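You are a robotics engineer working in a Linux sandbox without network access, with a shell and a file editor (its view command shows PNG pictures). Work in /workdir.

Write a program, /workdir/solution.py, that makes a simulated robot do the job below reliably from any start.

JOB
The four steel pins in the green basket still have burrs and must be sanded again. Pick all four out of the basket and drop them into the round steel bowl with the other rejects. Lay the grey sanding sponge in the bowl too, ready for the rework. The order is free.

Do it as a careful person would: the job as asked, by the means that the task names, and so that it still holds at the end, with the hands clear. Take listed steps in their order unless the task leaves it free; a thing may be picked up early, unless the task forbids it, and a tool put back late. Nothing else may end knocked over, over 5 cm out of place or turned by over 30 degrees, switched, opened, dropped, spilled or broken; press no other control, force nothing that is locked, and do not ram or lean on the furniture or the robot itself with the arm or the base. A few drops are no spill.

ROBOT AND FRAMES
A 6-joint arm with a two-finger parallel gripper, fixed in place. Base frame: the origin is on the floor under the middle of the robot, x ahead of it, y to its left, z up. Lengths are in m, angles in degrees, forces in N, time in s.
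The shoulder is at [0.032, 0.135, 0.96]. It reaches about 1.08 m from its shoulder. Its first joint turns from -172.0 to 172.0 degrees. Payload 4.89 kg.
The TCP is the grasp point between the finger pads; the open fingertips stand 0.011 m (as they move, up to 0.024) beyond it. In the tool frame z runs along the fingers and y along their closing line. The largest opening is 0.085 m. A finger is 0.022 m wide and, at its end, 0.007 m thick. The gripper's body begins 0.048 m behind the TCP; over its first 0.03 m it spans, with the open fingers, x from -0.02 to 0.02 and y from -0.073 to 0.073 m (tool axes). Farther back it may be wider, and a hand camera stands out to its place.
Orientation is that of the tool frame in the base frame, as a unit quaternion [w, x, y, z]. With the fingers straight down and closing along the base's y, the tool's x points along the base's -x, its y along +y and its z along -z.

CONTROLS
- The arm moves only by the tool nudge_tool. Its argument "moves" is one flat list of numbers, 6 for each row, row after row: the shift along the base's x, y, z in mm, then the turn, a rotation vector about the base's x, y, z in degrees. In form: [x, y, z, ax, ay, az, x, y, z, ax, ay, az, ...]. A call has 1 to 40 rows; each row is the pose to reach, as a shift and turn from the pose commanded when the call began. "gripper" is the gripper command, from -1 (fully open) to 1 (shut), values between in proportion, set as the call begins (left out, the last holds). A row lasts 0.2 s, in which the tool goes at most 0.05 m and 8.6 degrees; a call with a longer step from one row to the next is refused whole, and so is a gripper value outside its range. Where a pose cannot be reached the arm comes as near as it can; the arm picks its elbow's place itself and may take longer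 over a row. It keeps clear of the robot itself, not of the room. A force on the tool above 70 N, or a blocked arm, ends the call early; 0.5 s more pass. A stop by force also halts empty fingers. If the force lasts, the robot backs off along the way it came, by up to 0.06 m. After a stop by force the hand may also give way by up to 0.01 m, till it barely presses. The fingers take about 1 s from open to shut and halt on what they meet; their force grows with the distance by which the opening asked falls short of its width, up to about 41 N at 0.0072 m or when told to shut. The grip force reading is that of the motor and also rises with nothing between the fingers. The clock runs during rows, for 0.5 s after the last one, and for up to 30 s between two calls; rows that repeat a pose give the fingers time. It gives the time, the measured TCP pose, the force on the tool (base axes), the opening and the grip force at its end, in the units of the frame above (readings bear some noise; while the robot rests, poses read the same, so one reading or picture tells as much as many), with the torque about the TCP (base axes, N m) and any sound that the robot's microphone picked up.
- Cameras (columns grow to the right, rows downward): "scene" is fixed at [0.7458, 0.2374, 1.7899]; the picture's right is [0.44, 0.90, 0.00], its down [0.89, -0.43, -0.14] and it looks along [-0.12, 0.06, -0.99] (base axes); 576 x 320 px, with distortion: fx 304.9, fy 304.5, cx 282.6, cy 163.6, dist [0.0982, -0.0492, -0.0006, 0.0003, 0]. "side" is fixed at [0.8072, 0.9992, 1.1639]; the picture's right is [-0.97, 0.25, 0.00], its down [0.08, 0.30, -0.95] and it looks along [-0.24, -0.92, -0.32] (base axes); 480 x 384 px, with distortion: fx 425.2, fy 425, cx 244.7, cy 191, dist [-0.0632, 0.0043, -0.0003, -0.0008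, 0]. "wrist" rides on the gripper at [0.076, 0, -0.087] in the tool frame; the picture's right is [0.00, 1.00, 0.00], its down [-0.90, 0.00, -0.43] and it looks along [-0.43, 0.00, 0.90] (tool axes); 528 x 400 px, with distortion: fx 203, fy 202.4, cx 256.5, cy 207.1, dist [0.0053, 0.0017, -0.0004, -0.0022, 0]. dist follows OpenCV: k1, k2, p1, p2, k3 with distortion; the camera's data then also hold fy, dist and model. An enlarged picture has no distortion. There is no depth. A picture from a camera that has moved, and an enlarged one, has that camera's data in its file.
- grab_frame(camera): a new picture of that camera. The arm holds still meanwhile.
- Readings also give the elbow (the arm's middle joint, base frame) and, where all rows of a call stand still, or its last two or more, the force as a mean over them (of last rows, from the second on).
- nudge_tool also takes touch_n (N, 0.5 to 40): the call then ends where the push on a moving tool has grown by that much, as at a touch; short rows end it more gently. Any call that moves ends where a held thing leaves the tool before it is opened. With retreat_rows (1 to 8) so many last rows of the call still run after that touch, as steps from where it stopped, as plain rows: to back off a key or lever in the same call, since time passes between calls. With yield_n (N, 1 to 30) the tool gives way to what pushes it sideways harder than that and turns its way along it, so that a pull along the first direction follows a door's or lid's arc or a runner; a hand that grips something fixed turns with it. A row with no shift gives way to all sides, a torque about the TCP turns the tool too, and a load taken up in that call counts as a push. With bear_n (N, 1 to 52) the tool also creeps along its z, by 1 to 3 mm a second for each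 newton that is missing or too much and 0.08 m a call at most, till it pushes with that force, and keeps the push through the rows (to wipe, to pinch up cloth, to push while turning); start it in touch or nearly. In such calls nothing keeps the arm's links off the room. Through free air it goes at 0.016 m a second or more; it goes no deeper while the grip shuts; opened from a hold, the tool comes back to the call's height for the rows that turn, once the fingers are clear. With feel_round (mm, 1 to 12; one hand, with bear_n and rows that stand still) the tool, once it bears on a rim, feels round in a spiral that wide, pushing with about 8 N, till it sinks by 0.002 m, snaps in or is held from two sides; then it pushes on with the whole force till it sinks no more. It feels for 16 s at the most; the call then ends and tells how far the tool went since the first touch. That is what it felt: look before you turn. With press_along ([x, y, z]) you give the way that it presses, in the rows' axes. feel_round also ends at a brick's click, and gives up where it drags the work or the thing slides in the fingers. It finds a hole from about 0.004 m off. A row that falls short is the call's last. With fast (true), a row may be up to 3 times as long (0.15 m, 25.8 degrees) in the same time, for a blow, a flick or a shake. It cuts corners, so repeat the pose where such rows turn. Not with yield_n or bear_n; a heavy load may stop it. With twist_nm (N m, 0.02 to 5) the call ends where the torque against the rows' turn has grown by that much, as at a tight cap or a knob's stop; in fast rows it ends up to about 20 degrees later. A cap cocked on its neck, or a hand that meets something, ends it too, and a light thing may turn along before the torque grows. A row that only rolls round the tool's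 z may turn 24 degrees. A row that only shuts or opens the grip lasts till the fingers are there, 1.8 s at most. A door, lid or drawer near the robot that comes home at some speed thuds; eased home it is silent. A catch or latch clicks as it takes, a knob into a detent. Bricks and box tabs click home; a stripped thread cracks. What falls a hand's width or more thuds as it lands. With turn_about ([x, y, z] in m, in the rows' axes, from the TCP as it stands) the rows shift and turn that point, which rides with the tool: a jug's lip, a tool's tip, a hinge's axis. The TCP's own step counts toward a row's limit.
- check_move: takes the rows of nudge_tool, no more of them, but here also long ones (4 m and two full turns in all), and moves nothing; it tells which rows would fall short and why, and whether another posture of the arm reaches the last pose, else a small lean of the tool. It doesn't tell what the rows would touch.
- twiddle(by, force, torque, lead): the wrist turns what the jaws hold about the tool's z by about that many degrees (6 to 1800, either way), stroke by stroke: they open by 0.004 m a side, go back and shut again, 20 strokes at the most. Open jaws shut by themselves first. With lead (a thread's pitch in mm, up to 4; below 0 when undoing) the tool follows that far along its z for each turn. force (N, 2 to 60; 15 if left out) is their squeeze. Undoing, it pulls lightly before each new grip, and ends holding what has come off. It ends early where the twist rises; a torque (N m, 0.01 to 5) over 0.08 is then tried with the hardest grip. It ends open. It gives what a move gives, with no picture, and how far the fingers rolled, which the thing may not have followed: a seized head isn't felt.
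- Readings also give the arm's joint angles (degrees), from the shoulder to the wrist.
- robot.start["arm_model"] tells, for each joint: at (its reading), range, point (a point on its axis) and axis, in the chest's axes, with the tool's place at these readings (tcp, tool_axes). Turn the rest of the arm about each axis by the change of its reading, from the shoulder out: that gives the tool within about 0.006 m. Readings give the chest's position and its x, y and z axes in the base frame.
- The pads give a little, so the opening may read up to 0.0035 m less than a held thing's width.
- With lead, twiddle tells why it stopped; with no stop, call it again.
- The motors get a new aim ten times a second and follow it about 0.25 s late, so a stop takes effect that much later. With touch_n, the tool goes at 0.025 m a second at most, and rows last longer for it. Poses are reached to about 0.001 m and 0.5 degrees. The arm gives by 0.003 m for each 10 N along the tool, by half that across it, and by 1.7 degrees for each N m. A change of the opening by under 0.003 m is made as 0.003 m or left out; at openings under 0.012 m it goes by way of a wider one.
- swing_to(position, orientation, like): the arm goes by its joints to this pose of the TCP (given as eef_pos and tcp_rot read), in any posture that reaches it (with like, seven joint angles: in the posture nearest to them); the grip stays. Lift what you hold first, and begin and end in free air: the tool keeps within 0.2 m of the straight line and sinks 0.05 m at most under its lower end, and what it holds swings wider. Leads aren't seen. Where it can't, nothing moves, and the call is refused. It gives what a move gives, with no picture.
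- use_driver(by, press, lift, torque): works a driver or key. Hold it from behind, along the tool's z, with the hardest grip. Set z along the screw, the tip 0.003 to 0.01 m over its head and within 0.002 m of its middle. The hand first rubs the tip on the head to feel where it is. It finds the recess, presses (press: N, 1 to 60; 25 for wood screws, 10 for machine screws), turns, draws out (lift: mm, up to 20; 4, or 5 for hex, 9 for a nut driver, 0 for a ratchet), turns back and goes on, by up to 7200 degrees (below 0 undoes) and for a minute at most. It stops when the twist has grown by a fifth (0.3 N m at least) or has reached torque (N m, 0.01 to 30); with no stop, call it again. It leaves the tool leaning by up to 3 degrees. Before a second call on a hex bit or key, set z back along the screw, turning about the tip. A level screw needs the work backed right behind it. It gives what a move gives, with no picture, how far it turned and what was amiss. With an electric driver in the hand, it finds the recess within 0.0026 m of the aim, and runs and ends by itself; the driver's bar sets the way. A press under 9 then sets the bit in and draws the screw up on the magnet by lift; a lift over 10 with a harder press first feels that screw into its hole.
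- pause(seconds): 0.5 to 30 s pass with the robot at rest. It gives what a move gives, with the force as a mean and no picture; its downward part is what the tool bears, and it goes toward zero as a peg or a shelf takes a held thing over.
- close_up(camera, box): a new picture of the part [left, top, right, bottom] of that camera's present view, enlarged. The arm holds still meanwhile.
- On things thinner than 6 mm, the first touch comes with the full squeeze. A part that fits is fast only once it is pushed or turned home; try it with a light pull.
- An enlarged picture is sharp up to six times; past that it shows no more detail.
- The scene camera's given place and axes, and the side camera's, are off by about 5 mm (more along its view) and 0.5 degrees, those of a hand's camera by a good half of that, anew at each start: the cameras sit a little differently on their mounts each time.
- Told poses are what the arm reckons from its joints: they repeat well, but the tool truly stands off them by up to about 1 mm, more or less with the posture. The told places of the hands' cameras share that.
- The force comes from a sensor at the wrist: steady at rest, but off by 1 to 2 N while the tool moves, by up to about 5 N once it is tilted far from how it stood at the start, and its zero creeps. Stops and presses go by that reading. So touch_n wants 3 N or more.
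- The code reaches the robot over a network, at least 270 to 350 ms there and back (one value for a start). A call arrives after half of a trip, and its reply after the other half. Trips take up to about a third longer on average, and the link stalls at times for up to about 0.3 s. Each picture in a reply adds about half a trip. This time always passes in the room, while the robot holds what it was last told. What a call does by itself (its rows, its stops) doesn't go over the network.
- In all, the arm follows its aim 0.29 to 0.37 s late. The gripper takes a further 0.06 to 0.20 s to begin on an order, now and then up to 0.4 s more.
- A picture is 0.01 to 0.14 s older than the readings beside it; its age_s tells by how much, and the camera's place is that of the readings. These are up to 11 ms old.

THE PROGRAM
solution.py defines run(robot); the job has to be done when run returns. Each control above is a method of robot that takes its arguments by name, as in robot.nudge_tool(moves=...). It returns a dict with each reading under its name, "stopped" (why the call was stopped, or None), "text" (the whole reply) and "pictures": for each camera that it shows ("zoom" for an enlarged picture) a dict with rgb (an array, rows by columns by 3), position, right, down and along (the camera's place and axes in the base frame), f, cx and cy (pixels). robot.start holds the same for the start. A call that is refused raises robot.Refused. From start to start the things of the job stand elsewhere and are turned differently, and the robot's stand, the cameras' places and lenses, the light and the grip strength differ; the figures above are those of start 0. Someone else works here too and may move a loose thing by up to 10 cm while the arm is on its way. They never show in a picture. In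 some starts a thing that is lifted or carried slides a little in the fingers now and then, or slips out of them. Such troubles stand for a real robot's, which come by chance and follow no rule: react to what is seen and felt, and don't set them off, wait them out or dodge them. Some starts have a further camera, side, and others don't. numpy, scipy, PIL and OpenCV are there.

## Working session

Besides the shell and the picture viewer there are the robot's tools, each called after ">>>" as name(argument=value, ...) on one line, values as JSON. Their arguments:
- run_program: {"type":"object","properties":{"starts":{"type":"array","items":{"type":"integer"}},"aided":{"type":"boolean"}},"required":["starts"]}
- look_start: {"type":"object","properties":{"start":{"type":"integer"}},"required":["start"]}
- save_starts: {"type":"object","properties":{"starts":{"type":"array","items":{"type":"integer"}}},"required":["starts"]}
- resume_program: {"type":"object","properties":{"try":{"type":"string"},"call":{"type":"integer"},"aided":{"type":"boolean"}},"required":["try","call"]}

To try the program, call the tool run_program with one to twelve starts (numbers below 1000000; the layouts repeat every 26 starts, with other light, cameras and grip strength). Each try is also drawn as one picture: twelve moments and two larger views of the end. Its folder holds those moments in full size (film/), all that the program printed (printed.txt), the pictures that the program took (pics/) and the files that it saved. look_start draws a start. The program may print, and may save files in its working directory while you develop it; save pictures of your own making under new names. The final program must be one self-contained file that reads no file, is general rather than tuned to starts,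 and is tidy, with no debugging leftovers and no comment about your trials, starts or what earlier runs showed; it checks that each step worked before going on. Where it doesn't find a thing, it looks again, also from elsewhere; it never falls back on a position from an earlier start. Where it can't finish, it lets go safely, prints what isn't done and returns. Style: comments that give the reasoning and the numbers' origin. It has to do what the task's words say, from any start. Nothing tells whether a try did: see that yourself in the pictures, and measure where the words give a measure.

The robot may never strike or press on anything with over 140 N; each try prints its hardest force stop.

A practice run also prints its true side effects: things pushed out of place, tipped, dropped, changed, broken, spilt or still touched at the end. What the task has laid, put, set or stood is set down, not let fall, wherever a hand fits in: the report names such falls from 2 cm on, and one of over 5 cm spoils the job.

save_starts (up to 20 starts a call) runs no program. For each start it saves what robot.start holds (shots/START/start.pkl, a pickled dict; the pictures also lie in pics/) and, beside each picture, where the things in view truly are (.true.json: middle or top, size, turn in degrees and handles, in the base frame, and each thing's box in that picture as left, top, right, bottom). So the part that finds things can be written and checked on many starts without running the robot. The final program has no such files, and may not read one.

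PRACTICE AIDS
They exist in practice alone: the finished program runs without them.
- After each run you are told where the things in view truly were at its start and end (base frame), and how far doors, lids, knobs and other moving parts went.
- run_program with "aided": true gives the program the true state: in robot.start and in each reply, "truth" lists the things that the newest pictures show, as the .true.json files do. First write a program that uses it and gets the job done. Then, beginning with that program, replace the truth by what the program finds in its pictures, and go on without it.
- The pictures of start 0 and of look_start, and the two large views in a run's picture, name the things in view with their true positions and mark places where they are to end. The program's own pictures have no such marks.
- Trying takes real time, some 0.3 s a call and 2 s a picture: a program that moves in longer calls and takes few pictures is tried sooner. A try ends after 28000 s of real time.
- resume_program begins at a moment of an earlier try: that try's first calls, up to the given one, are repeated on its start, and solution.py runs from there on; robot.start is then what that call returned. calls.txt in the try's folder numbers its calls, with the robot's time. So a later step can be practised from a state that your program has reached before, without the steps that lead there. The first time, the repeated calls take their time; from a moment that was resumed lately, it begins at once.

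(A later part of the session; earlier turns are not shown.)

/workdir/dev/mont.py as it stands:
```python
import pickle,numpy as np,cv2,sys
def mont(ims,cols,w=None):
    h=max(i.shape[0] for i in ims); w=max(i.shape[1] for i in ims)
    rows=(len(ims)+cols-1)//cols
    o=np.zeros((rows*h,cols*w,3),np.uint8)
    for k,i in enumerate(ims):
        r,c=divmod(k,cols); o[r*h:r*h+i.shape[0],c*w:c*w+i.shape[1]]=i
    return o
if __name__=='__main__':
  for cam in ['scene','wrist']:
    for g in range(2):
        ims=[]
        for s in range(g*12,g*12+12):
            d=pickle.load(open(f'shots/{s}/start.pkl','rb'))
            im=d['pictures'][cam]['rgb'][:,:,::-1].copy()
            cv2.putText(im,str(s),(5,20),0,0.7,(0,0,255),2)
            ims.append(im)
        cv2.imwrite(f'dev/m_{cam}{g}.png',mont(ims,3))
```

View /workdir/dev/m_scene1.png

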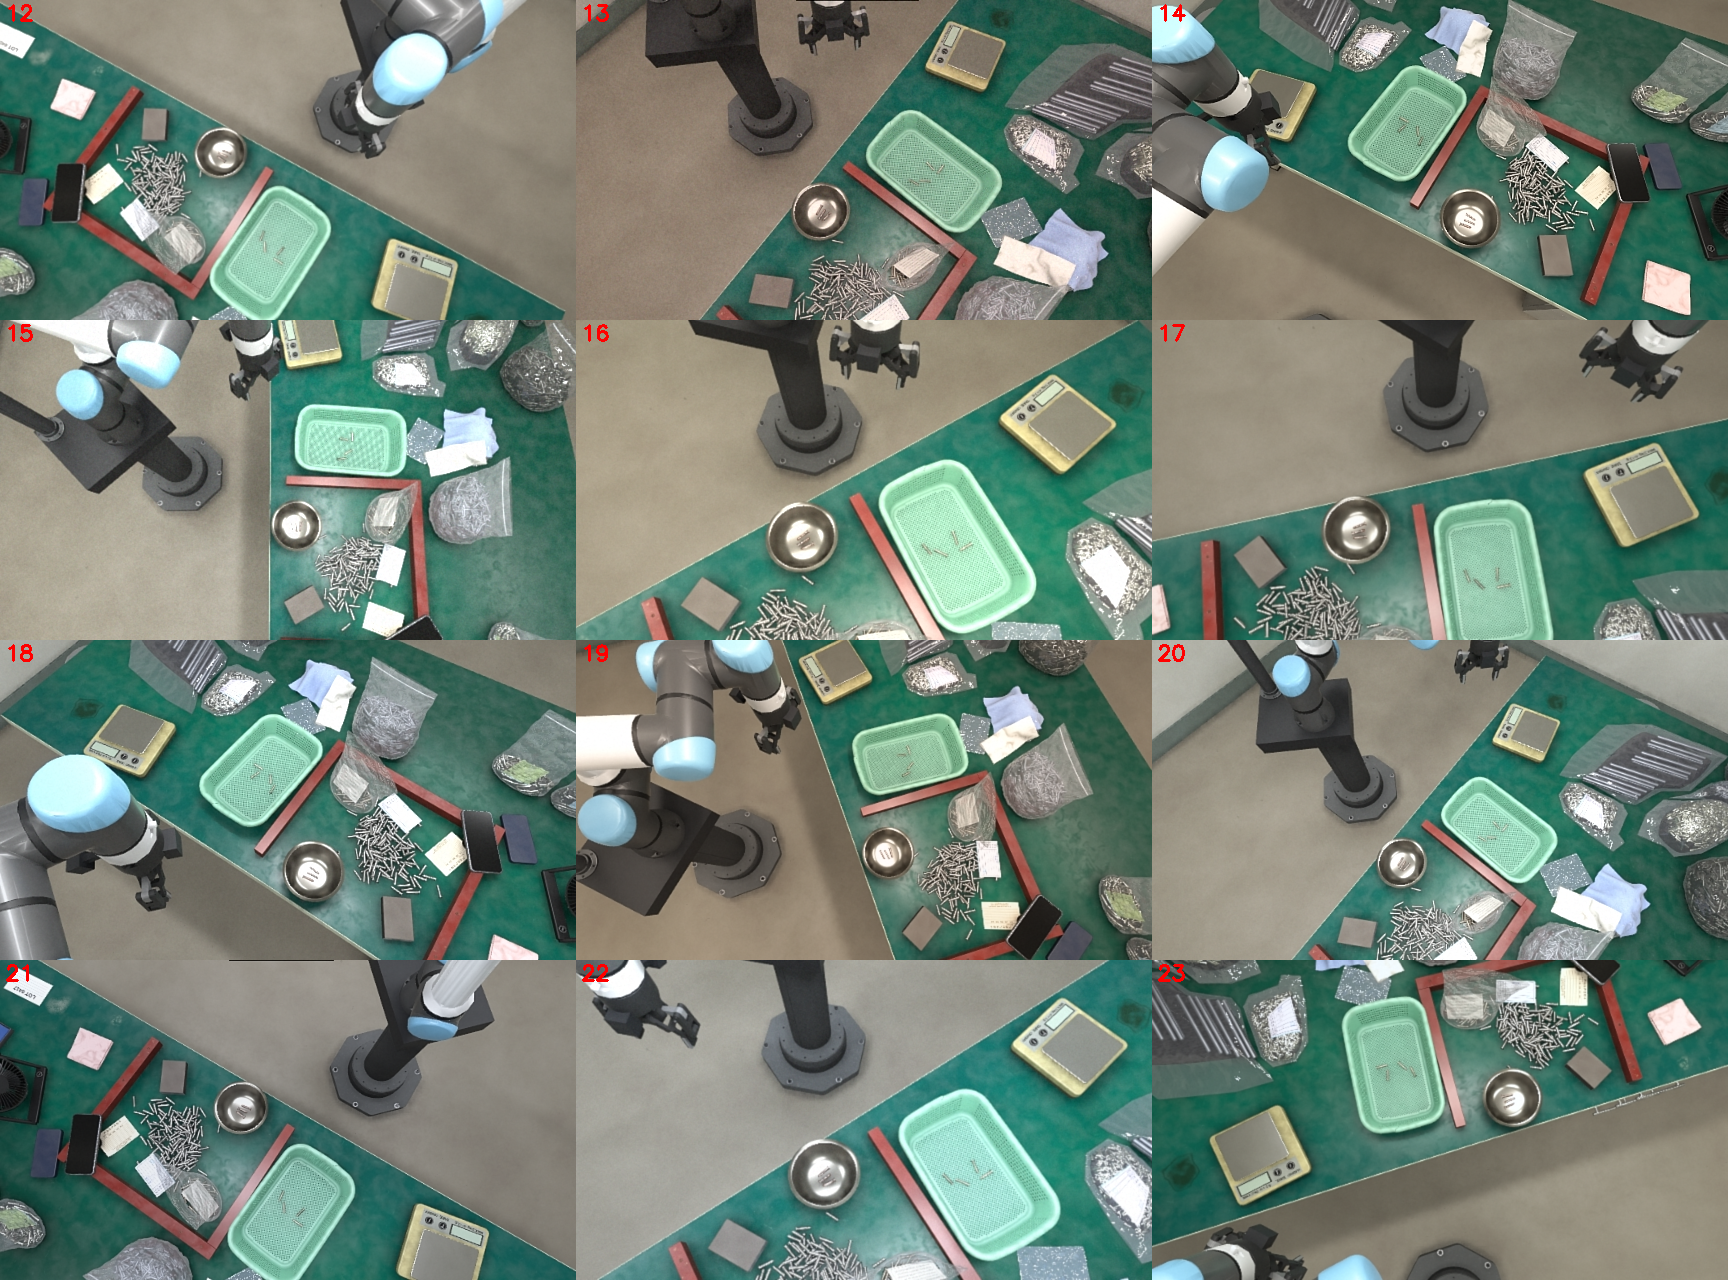

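View /workdir/dev/m_side0.png

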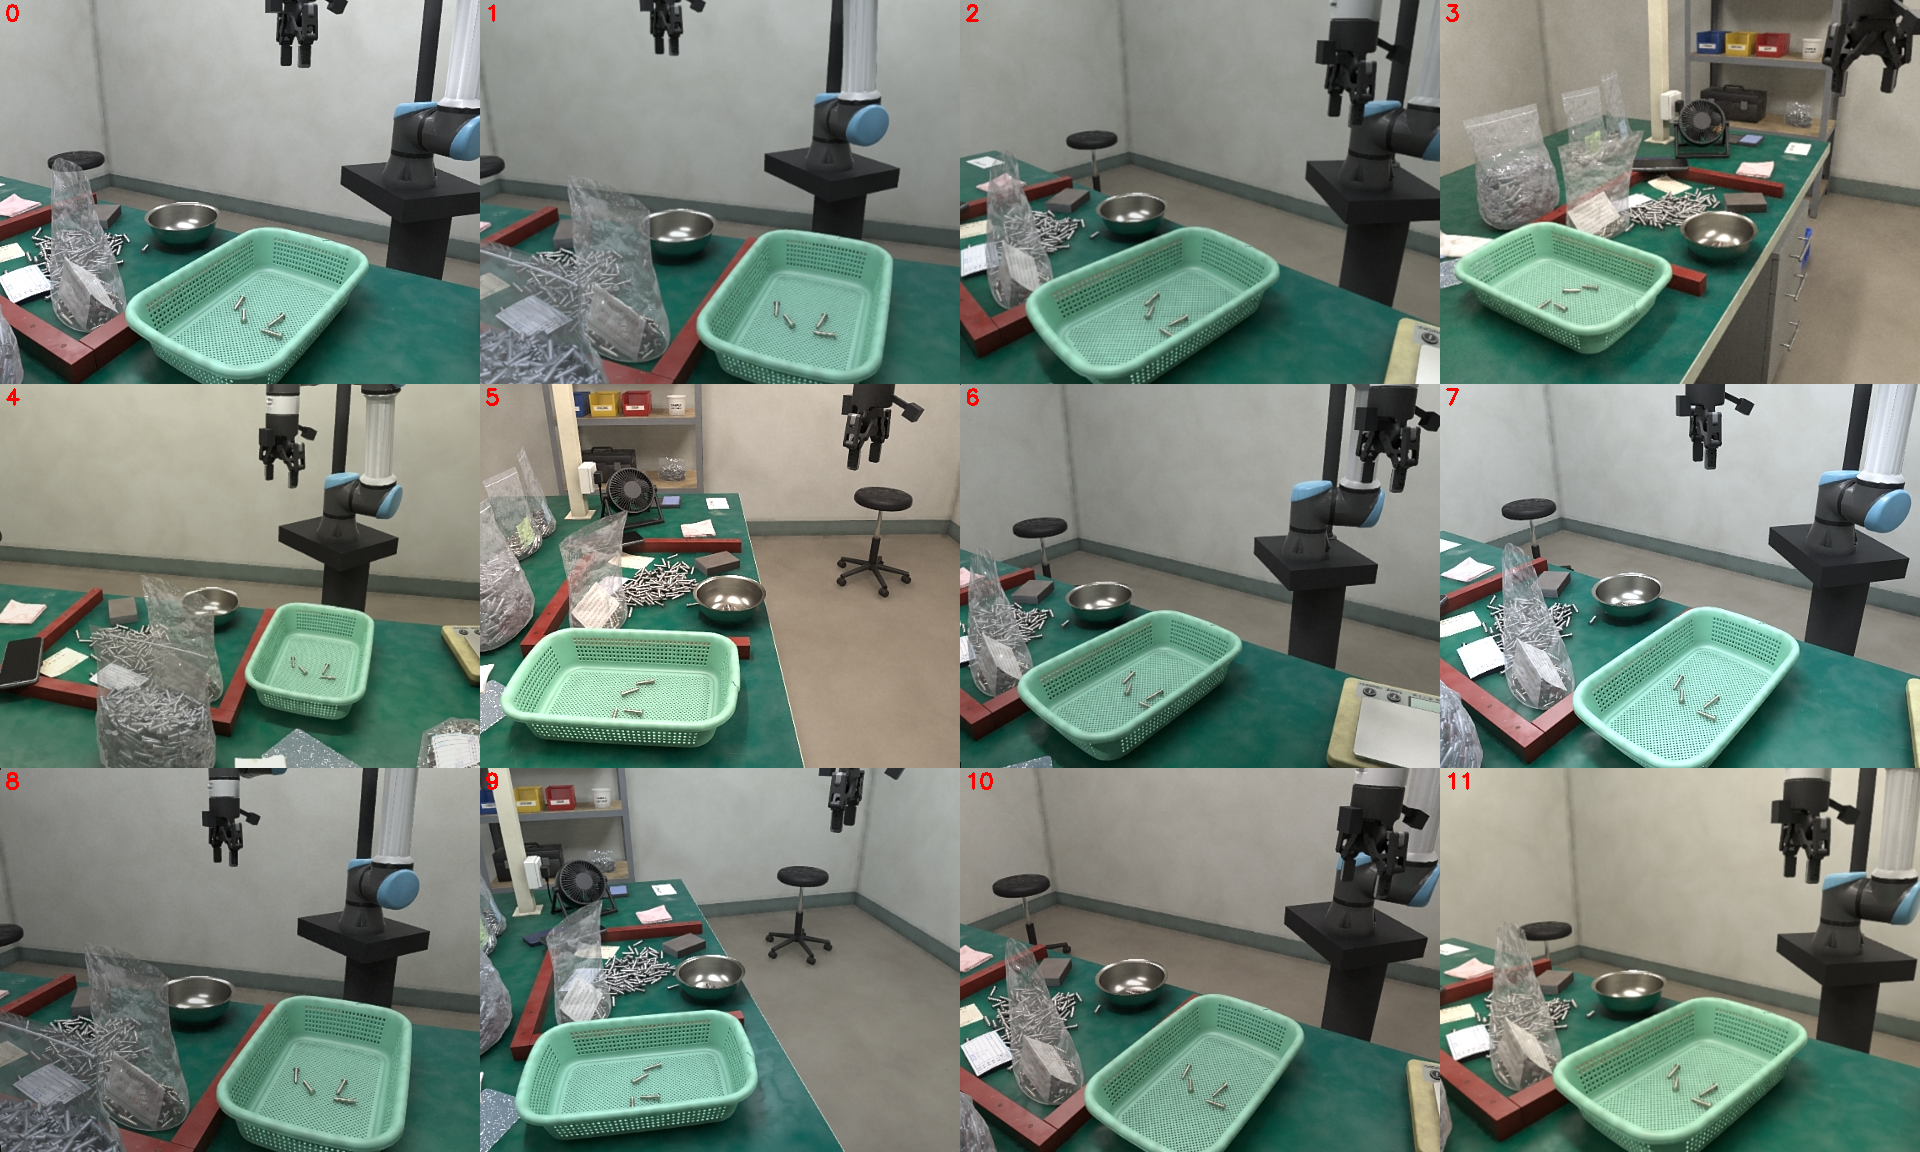

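```bash
cd /workdir; python3 -c "
import json
seen=set()
for s in range(40):
  for c in ['scene','wrist','side']:
    for x in json.load(open(f'shots/{s}/pics/000_{c}.true.json'))['things']:
        if x['name'] not in seen: seen.add(x['name']); print(s,c,x)
"
cat > dev/base.py <<'E'
import numpy as np, cv2, pickle, time
from scipy.spatial.transform import Rotation as Rot

def quat_R(q): return Rot.from_quat([q[1],q[2],q[3],q[0]])
def down(yaw):
    return Rot.from_euler('z',yaw,degrees=True)*Rot.from_quat([0,1,0,0])
class Arm:
    def __init__(s,robot):
        s.r=robot; s.last=robot.start; s.log=[]
    @property
    def pos(s): return np.array(s.last['eef_pos'])
    @property
    def rot(s): return quat_R(s.last['tcp_rot'])
    def go(s,p,R=None,step=0.04,**kw):
        d=np.array(p)-s.pos
        rv=np.zeros(3) if R is None else np.degrees((R*s.rot.inv()).as_rotvec())
        n=int(max(1,np.ceil(np.linalg.norm(d)/step),np.ceil(np.linalg.norm(rv)/8)))
        rows=[]
        for i in range(1,n+1): rows+=list(d*1000*i/n)+list(rv*i/n)
        s.last=s.r.nudge_tool(moves=[float(x) for x in rows],**kw)
        return s.last
    def grip(s,g,n=1):
        s.last=s.r.nudge_tool(moves=[0.]*6*n,gripper=g); return s.last
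E
cat dev/base.py > solution.py; cat >> solution.py <<'E'
def run(robot):
    a=Arm(robot)
    T=robot.start['truth']
    print(type(T), str(T)[:300])
    things=T if isinstance(T,list) else T['things']
    pins=np.array([t['centre'] for t in things if t['name']=='finished pin'])
    bowl=np.array([t['centre'] for t in things if t['name']=='steel bowl'][0])
    sp=np.array([t['centre'] for t in things if t['name']=='sanding sponge'][0])
    c=pins.mean(0)
    r=a.go([c[0]+0.06,c[1],1.05],down(0)); print(r['text'], list(r['pictures']), list(r))
    r=robot.grab_frame(camera='wrist'); print(r['text'],list(r['pictures']))
    r=a.go([c[0]+0.04,c[1],0.90],down(0))
    r=robot.grab_frame(camera='wrist')
    r=robot.close_up(camera='wrist',box=[170,90,346,223]); print(r['text'],{k:(v if k!='rgb' else v.shape) for k,v in r['pictures']['zoom'].items()})
    r=robot.close_up(camera='wrist',box=[170,70,346,246]); print({k:(v if k!='rgb' else v.shape) for k,v in r['pictures']['zoom'].items()})
    r=robot.close_up(camera='wrist',box=[0,0,528,400]); print({k:(v if k!='rgb' else v.shape) for k,v in r['pictures']['zoom'].items()})
    for g in [-0.5,0,0.4,0.5,0.6,1,-1]:
        r=a.grip(g); print(g,r['opening'],r['gripper_force'],r['clock'])
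        if g in(0.5,1): robot.grab_frame(camera='wrist')
    a.go([c[0]+0.04,c[1],0.95])
    r=a.go([bowl[0]+0.05,bowl[1],0.95]); 
    r=robot.grab_frame(camera='wrist')
    r=robot.close_up(camera='wrist',box=[150,60,370,226])
    r=a.go([sp[0]+0.04,sp[1],0.93]);print(r['text'])
    r=robot.grab_frame(camera='wrist')
    r=robot.close_up(camera='scene',box=[200,160,380,320]); print({k:(v if k!='rgb' else v.shape) for k,v in r['pictures']['zoom'].items()})
E
```

```text
0 scene {'name': 'finished pin', 'centre': [0.674, 0.448, 0.787], 'size': [0.032, 0.011, 0.011], 'yaw': 53.0, 'tilt': 4, 'foot_top_z': [0.781, 0.794], 'box': [329, 156, 339, 160]}
0 scene {'name': 'steel bowl', 'centre': [0.725, 0.173, 0.809], 'size': [0.158, 0.154, 0.058], 'yaw': -45.0, 'tilt': 0, 'foot_top_z': [0.78, 0.838], 'box': [238, 184, 290, 235]}
0 scene {'name': 'sanding sponge', 'centre': [0.903, 0.023, 0.793], 'corners': [[0.95, 0.06, 0.793], [0.885, 0.08, 0.792], [0.856, -0.014, 0.792], [0.921, -0.034, 0.793]], 'top_z': 0.805, 'box': [227, 269, 263, 300]}
0 scene {'name': 'rejected pin', 'centre': [0.713, 0.165, 0.788], 'size': [0.032, 0.011, 0.011], 'yaw': -37.0, 'tilt': 4, 'foot_top_z': [0.782, 0.795], 'box': [259, 201, 264, 212]}
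0 scene {'name': 'green basket', 'centre': [0.655, 0.493, 0.817], 'size': [0.229, 0.355, 0.074], 'yaw': -51.0, 'tilt': 0, 'foot_top_z': [0.78, 0.854], 'box': [287, 94, 410, 195]}
2 scene {'name': 'on-off key', 'centre': [0.261, 0.642, 0.817], 'handles': [[0.261, 0.642, 0.818]], 'moves': 'slides', 'axis': [0.0, 0.0, -1.0], 'now': -0.0, 'shut_open': [0.0, 0.002], 'box': [373, 83, 380, 89]}
2 scene {'name': 'tare key', 'centre': [0.231, 0.663, 0.817], 'handles': [[0.231, 0.663, 0.818]], 'moves': 'slides', 'axis': [0.0, 0.0, -1.0], 'now': -0.0, 'shut_open': [0.0, 0.002], 'box': [378, 75, 385, 81]}
2 scene {'name': 'parts scale', 'centre': [0.251, 0.728, 0.802], 'size': [0.2, 0.2, 0.044], 'yaw': -35.0, 'tilt': 0, 'foot_top_z': [0.78, 0.824], 'box': [360, 49, 445, 123]}
4 scene {'name': 'rough pin', 'centre': [0.806, 0.276, 0.784], 'size': [0.032, 0.011, 0.011], 'yaw': -111.0, 'tilt': 4, 'foot_top_z': [0.778, 0.791], 'box': [292, 219, 303, 223]}
38 scene {'name': 'open pin bag', 'centre': [0.867, 0.417, 0.881], 'corners': [[0.843, 0.499, 0.816], [0.808, 0.451, 0.792], [0.898, 0.304, 0.995], [0.922, 0.397, 0.792]], 'top_z': 0.995, 'box': [369, 142, 416, 212]}
38 scene {'name': 'bagged pin', 'centre': [0.821, 0.42, 0.784], 'size': [0.032, 0.011, 0.011], 'yaw': 112.0, 'tilt': 70, 'foot_top_z': [0.776, 0.792]}
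```

>>> run_program(starts=[0], aided=true)

```text
start 0: the program ran to its end; ended at 27 s after 23 calls; force stops 0; side effects: none; picture: runs/003_start0/film.png
truly, at the start (base frame, m): finished pin middle [0.674, 0.448, 0.787], turned 53.0 degrees; steel bowl middle [0.725, 0.173, 0.809], turned -45.0 degrees; finished pin middle [0.674, 0.48, 0.787], turned -104.0 degrees; finished pin middle [0.633, 0.506, 0.787], turned 30.0 degrees; finished pin middle [0.648, 0.531, 0.787], turned -47.0 degrees; sanding sponge middle [0.903, 0.023, 0.793]; rejected pin middle [0.713, 0.165, 0.788], turned -37.0 degrees; rejected pin middle [0.726, 0.172, 0.788], turned 140.0 degrees; rejected pin middle [0.735, 0.183, 0.788], turned -51.0 degrees; green basket middle [0.655, 0.493, 0.817], turned -51.0 degrees
truly, at the end (base frame, m): finished pin middle [0.674, 0.448, 0.787], turned 53.0 degrees; steel bowl middle [0.725, 0.173, 0.809], turned -45.0 degrees; finished pin middle [0.674, 0.48, 0.787], turned -104.0 degrees; finished pin middle [0.633, 0.506, 0.787], turned 30.0 degrees; finished pin middle [0.648, 0.531, 0.787], turned -47.0 degrees; sanding sponge middle [0.903, 0.023, 0.793]; rough pin middle [0.969, 0.077, 0.784], turned 170.0 degrees; rough pin middle [0.956, 0.087, 0.784], turned -2.0 degrees; rough pin middle [0.929, 0.09, 0.784], turned 128.0 degrees; rough pin middle [0.952, 0.099, 0.784], turned 173.0 degrees; rough pin middle [0.989, 0.098, 0.784], turned 104.0 degrees; rough pin middle [0.978, 0.104, 0.784], turned 92.0 degrees; rough pin middle [0.959, 0.119, 0.784], turned 125.0 degrees; rough pin middle [0.938, 0.12, 0.784], turned -116.0 degrees; rough pin middle [1.035, 0.067, 0.784], turned 80.0 degrees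; rough pin middle [1.0, 0.109, 0.784], turned 144.0 degrees
4]}, {'name': 'steel bowl', 'centre': [0.725, 0.173, 0.809], 'size': [0.158, 0.154, 0.058], 'yaw': -45.0, 'tilt': 0, 'foot_top_z': [0.78, 0.838]}, {'name': 'fin
clock: 2.5
eef_pos: [0.717, 0.4918, 1.0507]
tcp_rot: [0.0, 0.0, 1.0, -0.001]
wrist_force: [0.2, 0.2, 0.8]
wrist_torque: [0.0, 0.03, 0.02]
opening: 0.0851
gripper_force: 0.1
joint angles: [27.4, 49.2, 0.0, 32.7, 81.9, 90.1, 27.4]
elbow: [0.3421, 0.1548, 1.2381]
joints allow a turn about the tool's z of: [140.0, -200.0]
chest position: [-0.0002, -0.0001, 0.96]
chest axes: [[1.0, 0.0001, 0.0001], [-0.0001, 1.0, 0.0], [-0.0001, 0.0, 1.0]] [] ['stopped', 'text', 'clock', 'eef_pos', 'tcp_rot', 'wrist_force', 'wrist_torque', 'opening', 'gripper_force', 'joint angles', 'elbow', "joints allow a turn about the tool's z of", 'chest position', 'chest axes', 'truth', 'pictures']
taken ['wrist']
3.00 times; it has an f, cx and cy of its own {'position': array([0.6217, 0.4904, 0.9862]), 'right': array([-0.0018,  1.    , -0.0016]), 'down': array([0.9031, 0.0023, 0.4294]), 'along': array([ 4.294e-01, -7.000e-04, -9.031e-01]), 'f': 608.7, 'cx': 258.5, 'cy': 351.3, 'age_s': 0.027, 'rgb': (399, 528, 3)}
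{'position': array([0.6217, 0.4904, 0.9862]), 'right': array([-0.0017,  1.    , -0.0017]), 'down': array([0.9032, 0.0023, 0.4293]), 'along': array([ 4.293e-01, -8.000e-04, -9.032e-01]), 'f': 460.3, 'cx': 259.9, 'cy': 310.6, 'age_s': 0.045, 'rgb': (399, 528, 3)}
{'position': array([0.6217, 0.4904, 0.9861]), 'right': array([-0.0017,  1.    , -0.0017]), 'down': array([0.9032, 0.0023, 0.4293]), 'along': array([ 4.293e-01, -8.000e-04, -9.032e-01]), 'f': 203.4, 'cx': 255.0, 'cy': 206.3, 'age_s': 0.031, 'rgb': (399, 528, 3)}
-0.5 0.0643 0.1 8.0
0 0.0424 0.0 9.4
0.4 0.0253 0.0 11.0
0.5 0.0211 0.1 12.6
0.6 0.0173 0.1 14.3
1 0.0 30.8 15.8
-1 0.0851 0.1 18.5
clock: 25.7
eef_pos: [0.9429, 0.0232, 0.9303]
tcp_rot: [0.0, 0.0, 1.0, 0.0]
wrist_force: [-1.1, -0.4, 0.3]
wrist_torque: [0.08, -0.16, 0.0]
opening: 0.0851
gripper_force: 0.1
joint angles: [-7.2, 64.1, 0.0, 22.1, 86.1, 90.0, -7.3]
elbow: [0.4402, -0.0412, 1.1458]
joints allow a turn about the tool's z of: [180.0, -160.0]
chest position: [-0.0001, -0.0001, 0.96]
chest axes: [[1.0, -0.0002, 0.0], [0.0002, 1.0, 0.0], [0.0, 0.0, 1.0]]
{'position': array([0.7458, 0.2374, 1.7899]), 'right': array([0.4374, 0.8993, 0.    ]), 'down': array([ 0.8907, -0.4332, -0.1376]), 'along': array([-0.1237,  0.0602, -0.9905]), 'f': 621.5, 'cx': 273.2, 'cy': 7.3, 'age_s': 0.1, 'rgb': (320, 576, 3)}
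```

```bash
cd /workdir; ls runs/003_start0 runs/003_start0/pics; cat runs/003_start0/calls.txt | cut -c1-150 | head -30; python3 - <<'E'
import sys,glob; sys.path.insert(0,'/workdir/dev')
from mont import *
fs=sorted(glob.glob('/workdir/runs/003_start0/pics/*.png'))
fs=[f for f in fs if '000_' not in f]
print(fs)
cv2.imwrite('/workdir/dev/v.png',mont([cv2.imread(f) for f in fs],3))
E
```

```text
runs/003_start0:
calls.txt
film
film.png
pics
printed.txt
solution.py

runs/003_start0/pics:
000_scene.json
000_scene.png
000_side.json
000_side.png
000_wrist.json
000_wrist.png
002_wrist.json
002_wrist.png
004_wrist.json
004_wrist.png
006_zoom.json
006_zoom.png
007_zoom.json
007_zoom.png
008_zoom.json
008_zoom.png
014_wrist.json
014_wrist.png
017_wrist.json
017_wrist.png
023_wrist.json
023_wrist.png
024_zoom.json
024_zoom.png
026_wrist.json
026_wrist.png
027_zoom.json
027_zoom.png
1 2.5 s nudge_tool
2 2.9 s grab_frame
3 4.7 s nudge_tool
4 5.0 s grab_frame
5 5.5 s close_up
6 5.9 s close_up
7 6.3 s close_up
8 8.0 s nudge_tool
9 9.4 s nudge_tool
10 11.0 s nudge_tool
11 12.6 s nudge_tool
12 12.9 s grab_frame
13 14.3 s nudge_tool
14 15.8 s nudge_tool
15 16.1 s grab_frame
16 18.5 s nudge_tool
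17 19.8 s nudge_tool
18 22.7 s nudge_tool
19 23.0 s grab_frame
20 23.5 s close_up
21 25.7 s nudge_tool
22 26.0 s grab_frame
23 26.5 s close_up
['/workdir/runs/003_start0/pics/002_wrist.png', '/workdir/runs/003_start0/pics/004_wrist.png', '/workdir/runs/003_start0/pics/006_zoom.png', '/workdir/runs/003_start0/pics/007_zoom.png', '/workdir/runs/003_start0/pics/008_zoom.png', '/workdir/runs/003_start0/pics/014_wrist.png', '/workdir/runs/003_start0/pics/017_wrist.png', '/workdir/runs/003_start0/pics/023_wrist.png', '/workdir/runs/003_start0/pics/024_zoom.png', '/workdir/runs/003_start0/pics/026_wrist.png', '/workdir/runs/003_start0/pics/027_zoom.png']
```

View /workdir/dev/v.png

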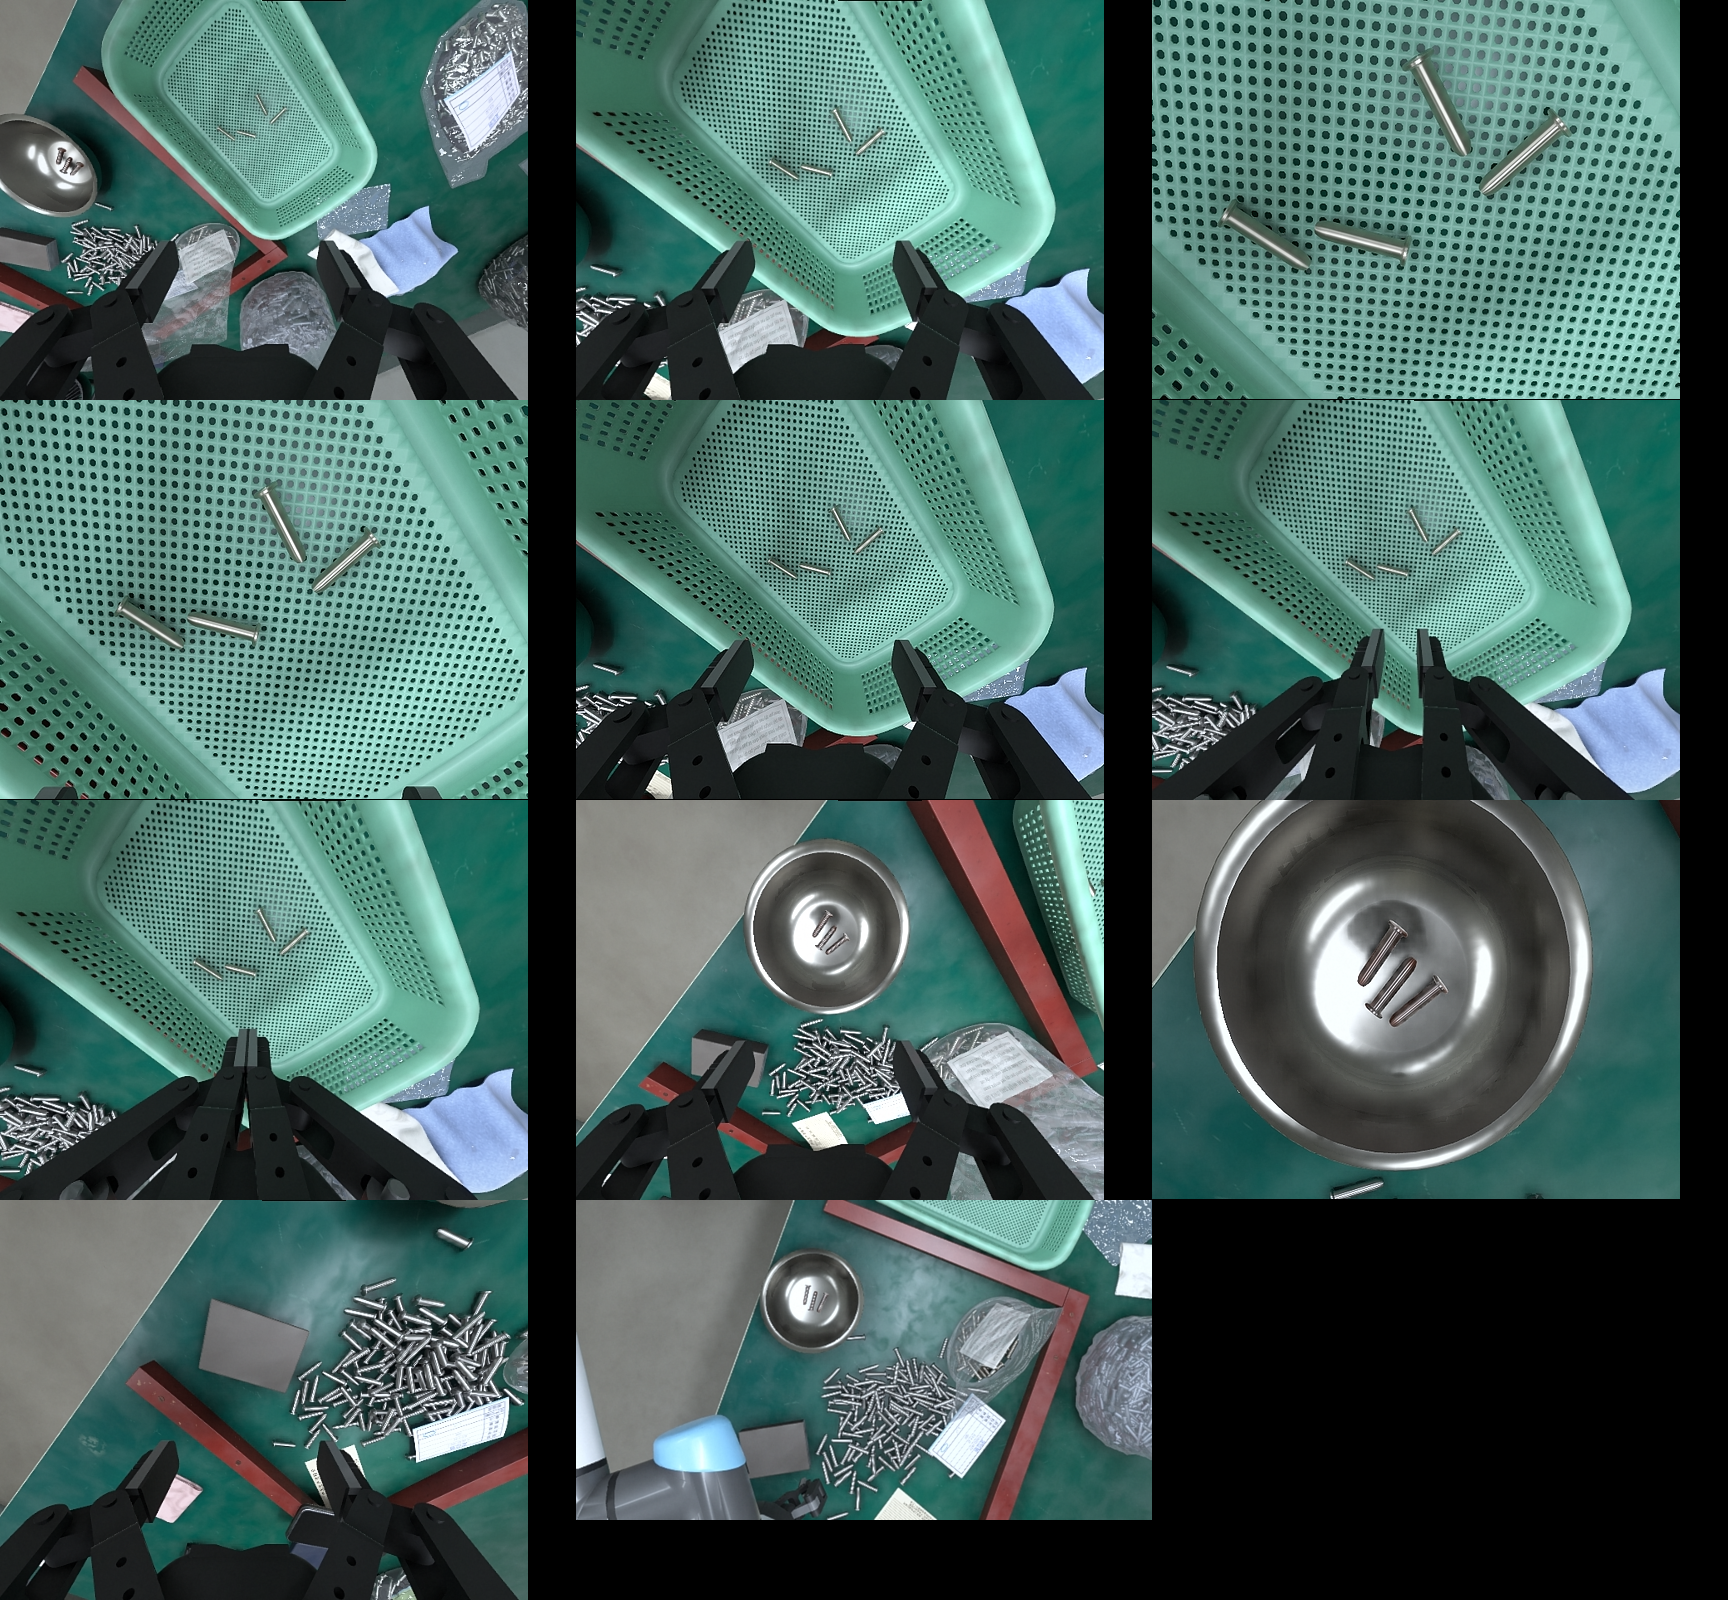

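```bash
cd /workdir; cat dev/base.py > solution.py; cat >> solution.py <<'E'
LOG=[]
def things(r,name): return [t for t in r['truth'] if t['name']==name]
def wrap(y,c=0): return (y-c+90)%180-90+c
def cmd(w): return float(np.clip(1-2*w/0.085,-1,1))
def rep(tag,r): print(tag,r['clock'],r['eef_pos'],'F',r['wrist_force'],'op',r['opening'],r['gripper_force'],r['stopped'],[l for l in r['text'].split('\n') if ':' not in l or 'sound' in l or 'heard' in l])
def run(robot):
    a=Arm(robot)
    def snap(tag,box=None,cam='wrist'):
        r=robot.close_up(camera=cam,box=box) if box else robot.grab_frame(camera=cam)
        LOG.append(dict(tag=tag,pic=list(r['pictures'].values())[0],truth=r['truth'],pos=a.pos,quat=a.last['tcp_rot'],opening=a.last['opening']))
        return r
    try: job(robot,a,snap)
    finally: pickle.dump(LOG,open('log.pkl','wb'))
def over(p,yaw,back): return np.array([p[0]+back*np.cos(np.radians(yaw)),p[1]+back*np.sin(np.radians(yaw))])
def job(robot,a,snap):
    r=robot.start
    c=np.array([t['centre'] for t in things(r,'finished pin')]).mean(0)
    bowl=np.array(things(r,'steel bowl')[0]['centre'])
    sp=things(r,'sanding sponge')[0]
    a.go([*over(bowl,0,0.05),1.05],down(0)); snap('bowlhigh')
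    a.go([*over(c,0,0.03),1.05],down(0),gripper=cmd(0.02)); snap('baskethigh')
    for k in range(8):
        a.go([*over(c,0,0.04),0.92],down(0),gripper=cmd(0.02)); snap('basket')
        r=snap('basketzoom',[130,30,394,230])
        pins=[t for t in things(r,'finished pin') if np.linalg.norm(np.array(t['centre'])[:2]-bowl[:2])>0.07]
        print([(t['centre'],t['yaw']) for t in pins])
        if not pins:
            r=snap('scene',cam='scene')
            pins=[t for t in things(r,'finished pin') if np.linalg.norm(np.array(t['centre'])[:2]-bowl[:2])>0.07]
            print('scene',[(t['centre'],t['yaw']) for t in pins])
            if not pins: break
        p=pins[0]; yaw=wrap(p['yaw'],10)
        a.go([*p['centre'][:2],0.92],down(yaw))
        a.go([*p['centre'][:2],0.84],down(yaw))
        r=snap('pinzoom',[190,140,322,240])
        q=min(things(r,'finished pin'),key=lambda t:np.linalg.norm(np.array(t['centre'])-p['centre']),default=None)
        if q is None or np.linalg.norm(np.array(q['centre'])-p['centre'])>0.003:
            print('MOVED',p,q); a.go([*a.pos[:2],0.92]); continue
        a.go([*p['centre'][:2],0.818],down(yaw))
        r=a.go([*p['centre'][:2],0.798],down(yaw),step=0.002,touch_n=3); rep('touch',r)
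        r=a.go(a.pos+[0,0,0.0012]); rep('up',r)
        r=a.grip(1); rep('shut',r)
        r=a.go([*a.pos[:2],0.90],step=0.03); rep('lift',r)
        snap('held',[190,190,322,290])
        if r['opening']<0.002: continue
        r=a.go([*bowl[:2],0.90],down(0),step=0.03); rep('carry',r)
        if r['stopped']:
            snap('lost'); snap('lostscene',cam='scene'); continue
        r=snap('overbowl'); b=things(r,'steel bowl')
        if b and np.linalg.norm(np.array(b[0]['centre'])-bowl)>0.003:
            print('BOWL MOVED',bowl,b[0]); bowl=np.array(b[0]['centre']); a.go([*bowl[:2],0.90])
        r=a.go([*bowl[:2],0.828],step=0.03); rep('down',r)
        r=a.grip(cmd(0.02)); rep('open',r)
        a.go([*over(bowl,0,0.0),0.90])
        a.go([*over(bowl,0,0.05),0.92]); snap('bowl'); snap('bowlzoom',[190,70,322,170])
    for k in range(3):
        a.go([*over(sp['centre'],0,0.0),0.95],down(0),gripper=-1); r=snap('sponge')
        sp=things(r,'sanding sponge')[0]; print(sp)
        C=np.array(sp['corners']); e=max([C[1]-C[0],C[2]-C[1]],key=np.linalg.norm)
        yaw=wrap(np.degrees(np.arctan2(e[1],e[0])),10)
        a.go([*sp['centre'][:2],0.88],down(yaw)); r=snap('spongenear')
        q=things(r,'sanding sponge')[0]
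        if np.linalg.norm(np.array(q['centre'])-sp['centre'])>0.003: print('SPONGE MOVED',q); continue
        r=a.go([*sp['centre'][:2],0.805],down(yaw)); rep('at',r)
        r=a.grip(cmd(0.058)); rep('shut',r)
        r=a.go([*a.pos[:2],0.885],step=0.03); rep('lift',r); snap('spongeheld')
        r=a.go([*bowl[:2],0.885],step=0.03); rep('carry',r); r2=snap('spongeover')
        if r['stopped']: continue
        b=things(r2,'steel bowl')
        if b and np.linalg.norm(np.array(b[0]['centre'])-bowl)>0.003:
            print('BOWL MOVED',bowl,b[0]); bowl=np.array(b[0]['centre']); a.go([*bowl[:2],0.885])
        r=a.go([*bowl[:2],0.85],step=0.03); rep('down',r)
        r=a.go([*bowl[:2],0.80],step=0.003,touch_n=3); rep('touch',r)
        r=a.grip(cmd(0.08)); rep('open',r)
        r=a.go([*a.pos[:2],0.92],step=0.02); rep('up',r)
        a.go([*over(bowl,0,0.05),0.95]); r=snap('end'); print(things(r,'sanding sponge'),things(r,'steel bowl'))
        break
E
```

```text
(no output)
```

>>> run_program(starts=[0], aided=true)

```text
start 0: the program ran to its end; ended at 154 s after 116 calls; force stops 0; side effects: none; picture: runs/004_start0/film.png
truly, at the start (base frame, m): finished pin middle [0.674, 0.448, 0.787], turned 53.0 degrees; steel bowl middle [0.725, 0.173, 0.809], turned -45.0 degrees; finished pin middle [0.674, 0.48, 0.787], turned -104.0 degrees; finished pin middle [0.633, 0.506, 0.787], turned 30.0 degrees; finished pin middle [0.648, 0.531, 0.787], turned -47.0 degrees; sanding sponge middle [0.903, 0.023, 0.793]; rejected pin middle [0.713, 0.165, 0.788], turned -37.0 degrees; rejected pin middle [0.726, 0.172, 0.788], turned 140.0 degrees; rejected pin middle [0.735, 0.183, 0.788], turned -51.0 degrees; green basket middle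 [0.655, 0.493, 0.817], turned -51.0 degrees
truly, at the end (base frame, m): finished pin middle [0.733, 0.2, 0.788], turned -43.0 degrees; steel bowl middle [0.725, 0.173, 0.809], turned -45.0 degrees; finished pin middle [0.719, 0.165, 0.792], turned -171.0 degrees; finished pin middle [0.711, 0.173, 0.792], turned -5.0 degrees; finished pin middle [0.731, 0.188, 0.788], turned -34.0 degrees; sanding sponge middle [0.725, 0.173, 0.814]; rough pin middle [0.806, 0.206, 0.784], turned -111.0 degrees; rough pin middle [0.843, 0.149, 0.784], turned 107.0 degrees; rough pin middle [0.859, 0.141, 0.788], turned -108.0 degrees; rough pin middle [0.874, 0.19, 0.793], turned 75.0 degrees; rough pin middle [0.859, 0.205, 0.784], turned 81.0 degrees; rough pin middle [0.865, 0.178, 0.784], turned 36.0 degrees; rough pin middle [0.882, 0.163, 0.795], turned -120.0 degrees; rough pin middle [0.87, 0.158, 0.784], turned 13.0 degrees; rough pin middle [0.891, 0.19, 0.8], turned -93.0 degrees; rough pin middle [0.891, 0.159, 0.796], turned -125.0 degrees
nded pose now lies on the row's line, as far along as the tool got []
up 84.0 [0.6331, 0.5063, 0.8081] F [-0.3, 1.0, 0.3] op 0.02 0.1 None []
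shut 85.6 [0.6331, 0.5063, 0.808] F [-0.4, 1.2, 0.2] op 0.0064 40.0 None []
lift 87.3 [0.632, 0.5064, 0.9] F [0.3, 0.8, -0.7] op 0.0064 39.5 None []
carry 91.1 [0.7261, 0.1727, 0.9005] F [-0.2, 0.6, 1.0] op 0.0064 39.6 None []
down 93.0 [0.7244, 0.1734, 0.8277] F [-0.2, -0.1, 0.1] op 0.0064 39.9 None []
open 94.5 [0.7242, 0.1732, 0.8281] F [-0.1, 0.5, 0.8] op 0.02 0.0 None []
[([0.648, 0.531, 0.787], -47.0)]
touch 109.4 [0.6479, 0.5315, 0.8069] F [0.1, 0.1, 0.3] op 0.02 0.0 stopped in row 8: the force on the tool changed by as much as was asked; the commanded pose now lies on the row's line, as far along as the tool got []
up 110.5 [0.6487, 0.5309, 0.8081] F [0.0, 0.0, -0.4] op 0.02 0.0 None []
shut 112.2 [0.6486, 0.531, 0.808] F [-0.1, -0.2, -0.2] op 0.0064 39.7 None []
lift 113.8 [0.6479, 0.5311, 0.9] F [0.1, 0.0, -0.7] op 0.0064 39.7 None []
carry 117.9 [0.7255, 0.1728, 0.8999] F [0.2, 0.4, -0.2] op 0.0064 39.9 None []
down 119.8 [0.7252, 0.173, 0.8283] F [0.1, 0.4, -0.4] op 0.0064 39.7 None []
open 121.3 [0.7251, 0.1729, 0.8284] F [0.3, 0.3, -0.5] op 0.02 0.0 None []
[]
scene []
{'name': 'sanding sponge', 'centre': [0.903, 0.023, 0.793], 'corners': [[0.95, 0.06, 0.793], [0.885, 0.08, 0.792], [0.856, -0.014, 0.792], [0.921, -0.034, 0.793]], 'top_z': 0.805}
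at 137.7 [0.903, 0.0236, 0.8053] F [-0.3, 0.4, 0.2] op 0.0851 0.0 None []
shut 139.3 [0.9033, 0.0235, 0.806] F [-0.6, 0.3, 2.6] op 0.0592 4.0 None []
lift 140.8 [0.9027, 0.0234, 0.8834] F [0.0, -0.1, -0.5] op 0.0592 2.9 None []
carry 143.8 [0.7249, 0.1725, 0.8853] F [-0.7, 0.5, 0.0] op 0.0592 2.8 None []
down 145.5 [0.7255, 0.1734, 0.8503] F [-0.1, 0.0, -0.1] op 0.0592 2.7 None []
touch 148.8 [0.7253, 0.1735, 0.8216] F [0.2, 0.0, 1.2] op 0.0592 3.6 stopped in row 12: the force on the tool changed by as much as was asked; the commanded pose now lies on the row's line, as far along as the tool got []
open 150.2 [0.7254, 0.1735, 0.8213] F [-0.1, 0.3, -0.2] op 0.08 0.2 None []
up 152.1 [0.725, 0.173, 0.9193] F [0.2, 0.0, -0.2] op 0.08 0.1 None []
[{'name': 'sanding sponge', 'centre': [0.725, 0.173, 0.814], 'corners': [[0.772, 0.209, 0.814], [0.707, 0.23, 0.812], [0.678, 0.136, 0.814], [0.743, 0.116, 0.816]], 'top_z': 0.827}] [{'name': 'steel bowl', 'centre': [0.725, 0.173, 0.809], 'size': [0.158, 0.154, 0.058], 'yaw': -45.0, 'tilt': 0, 'foot_top_z': [0.78, 0.838]}]
```

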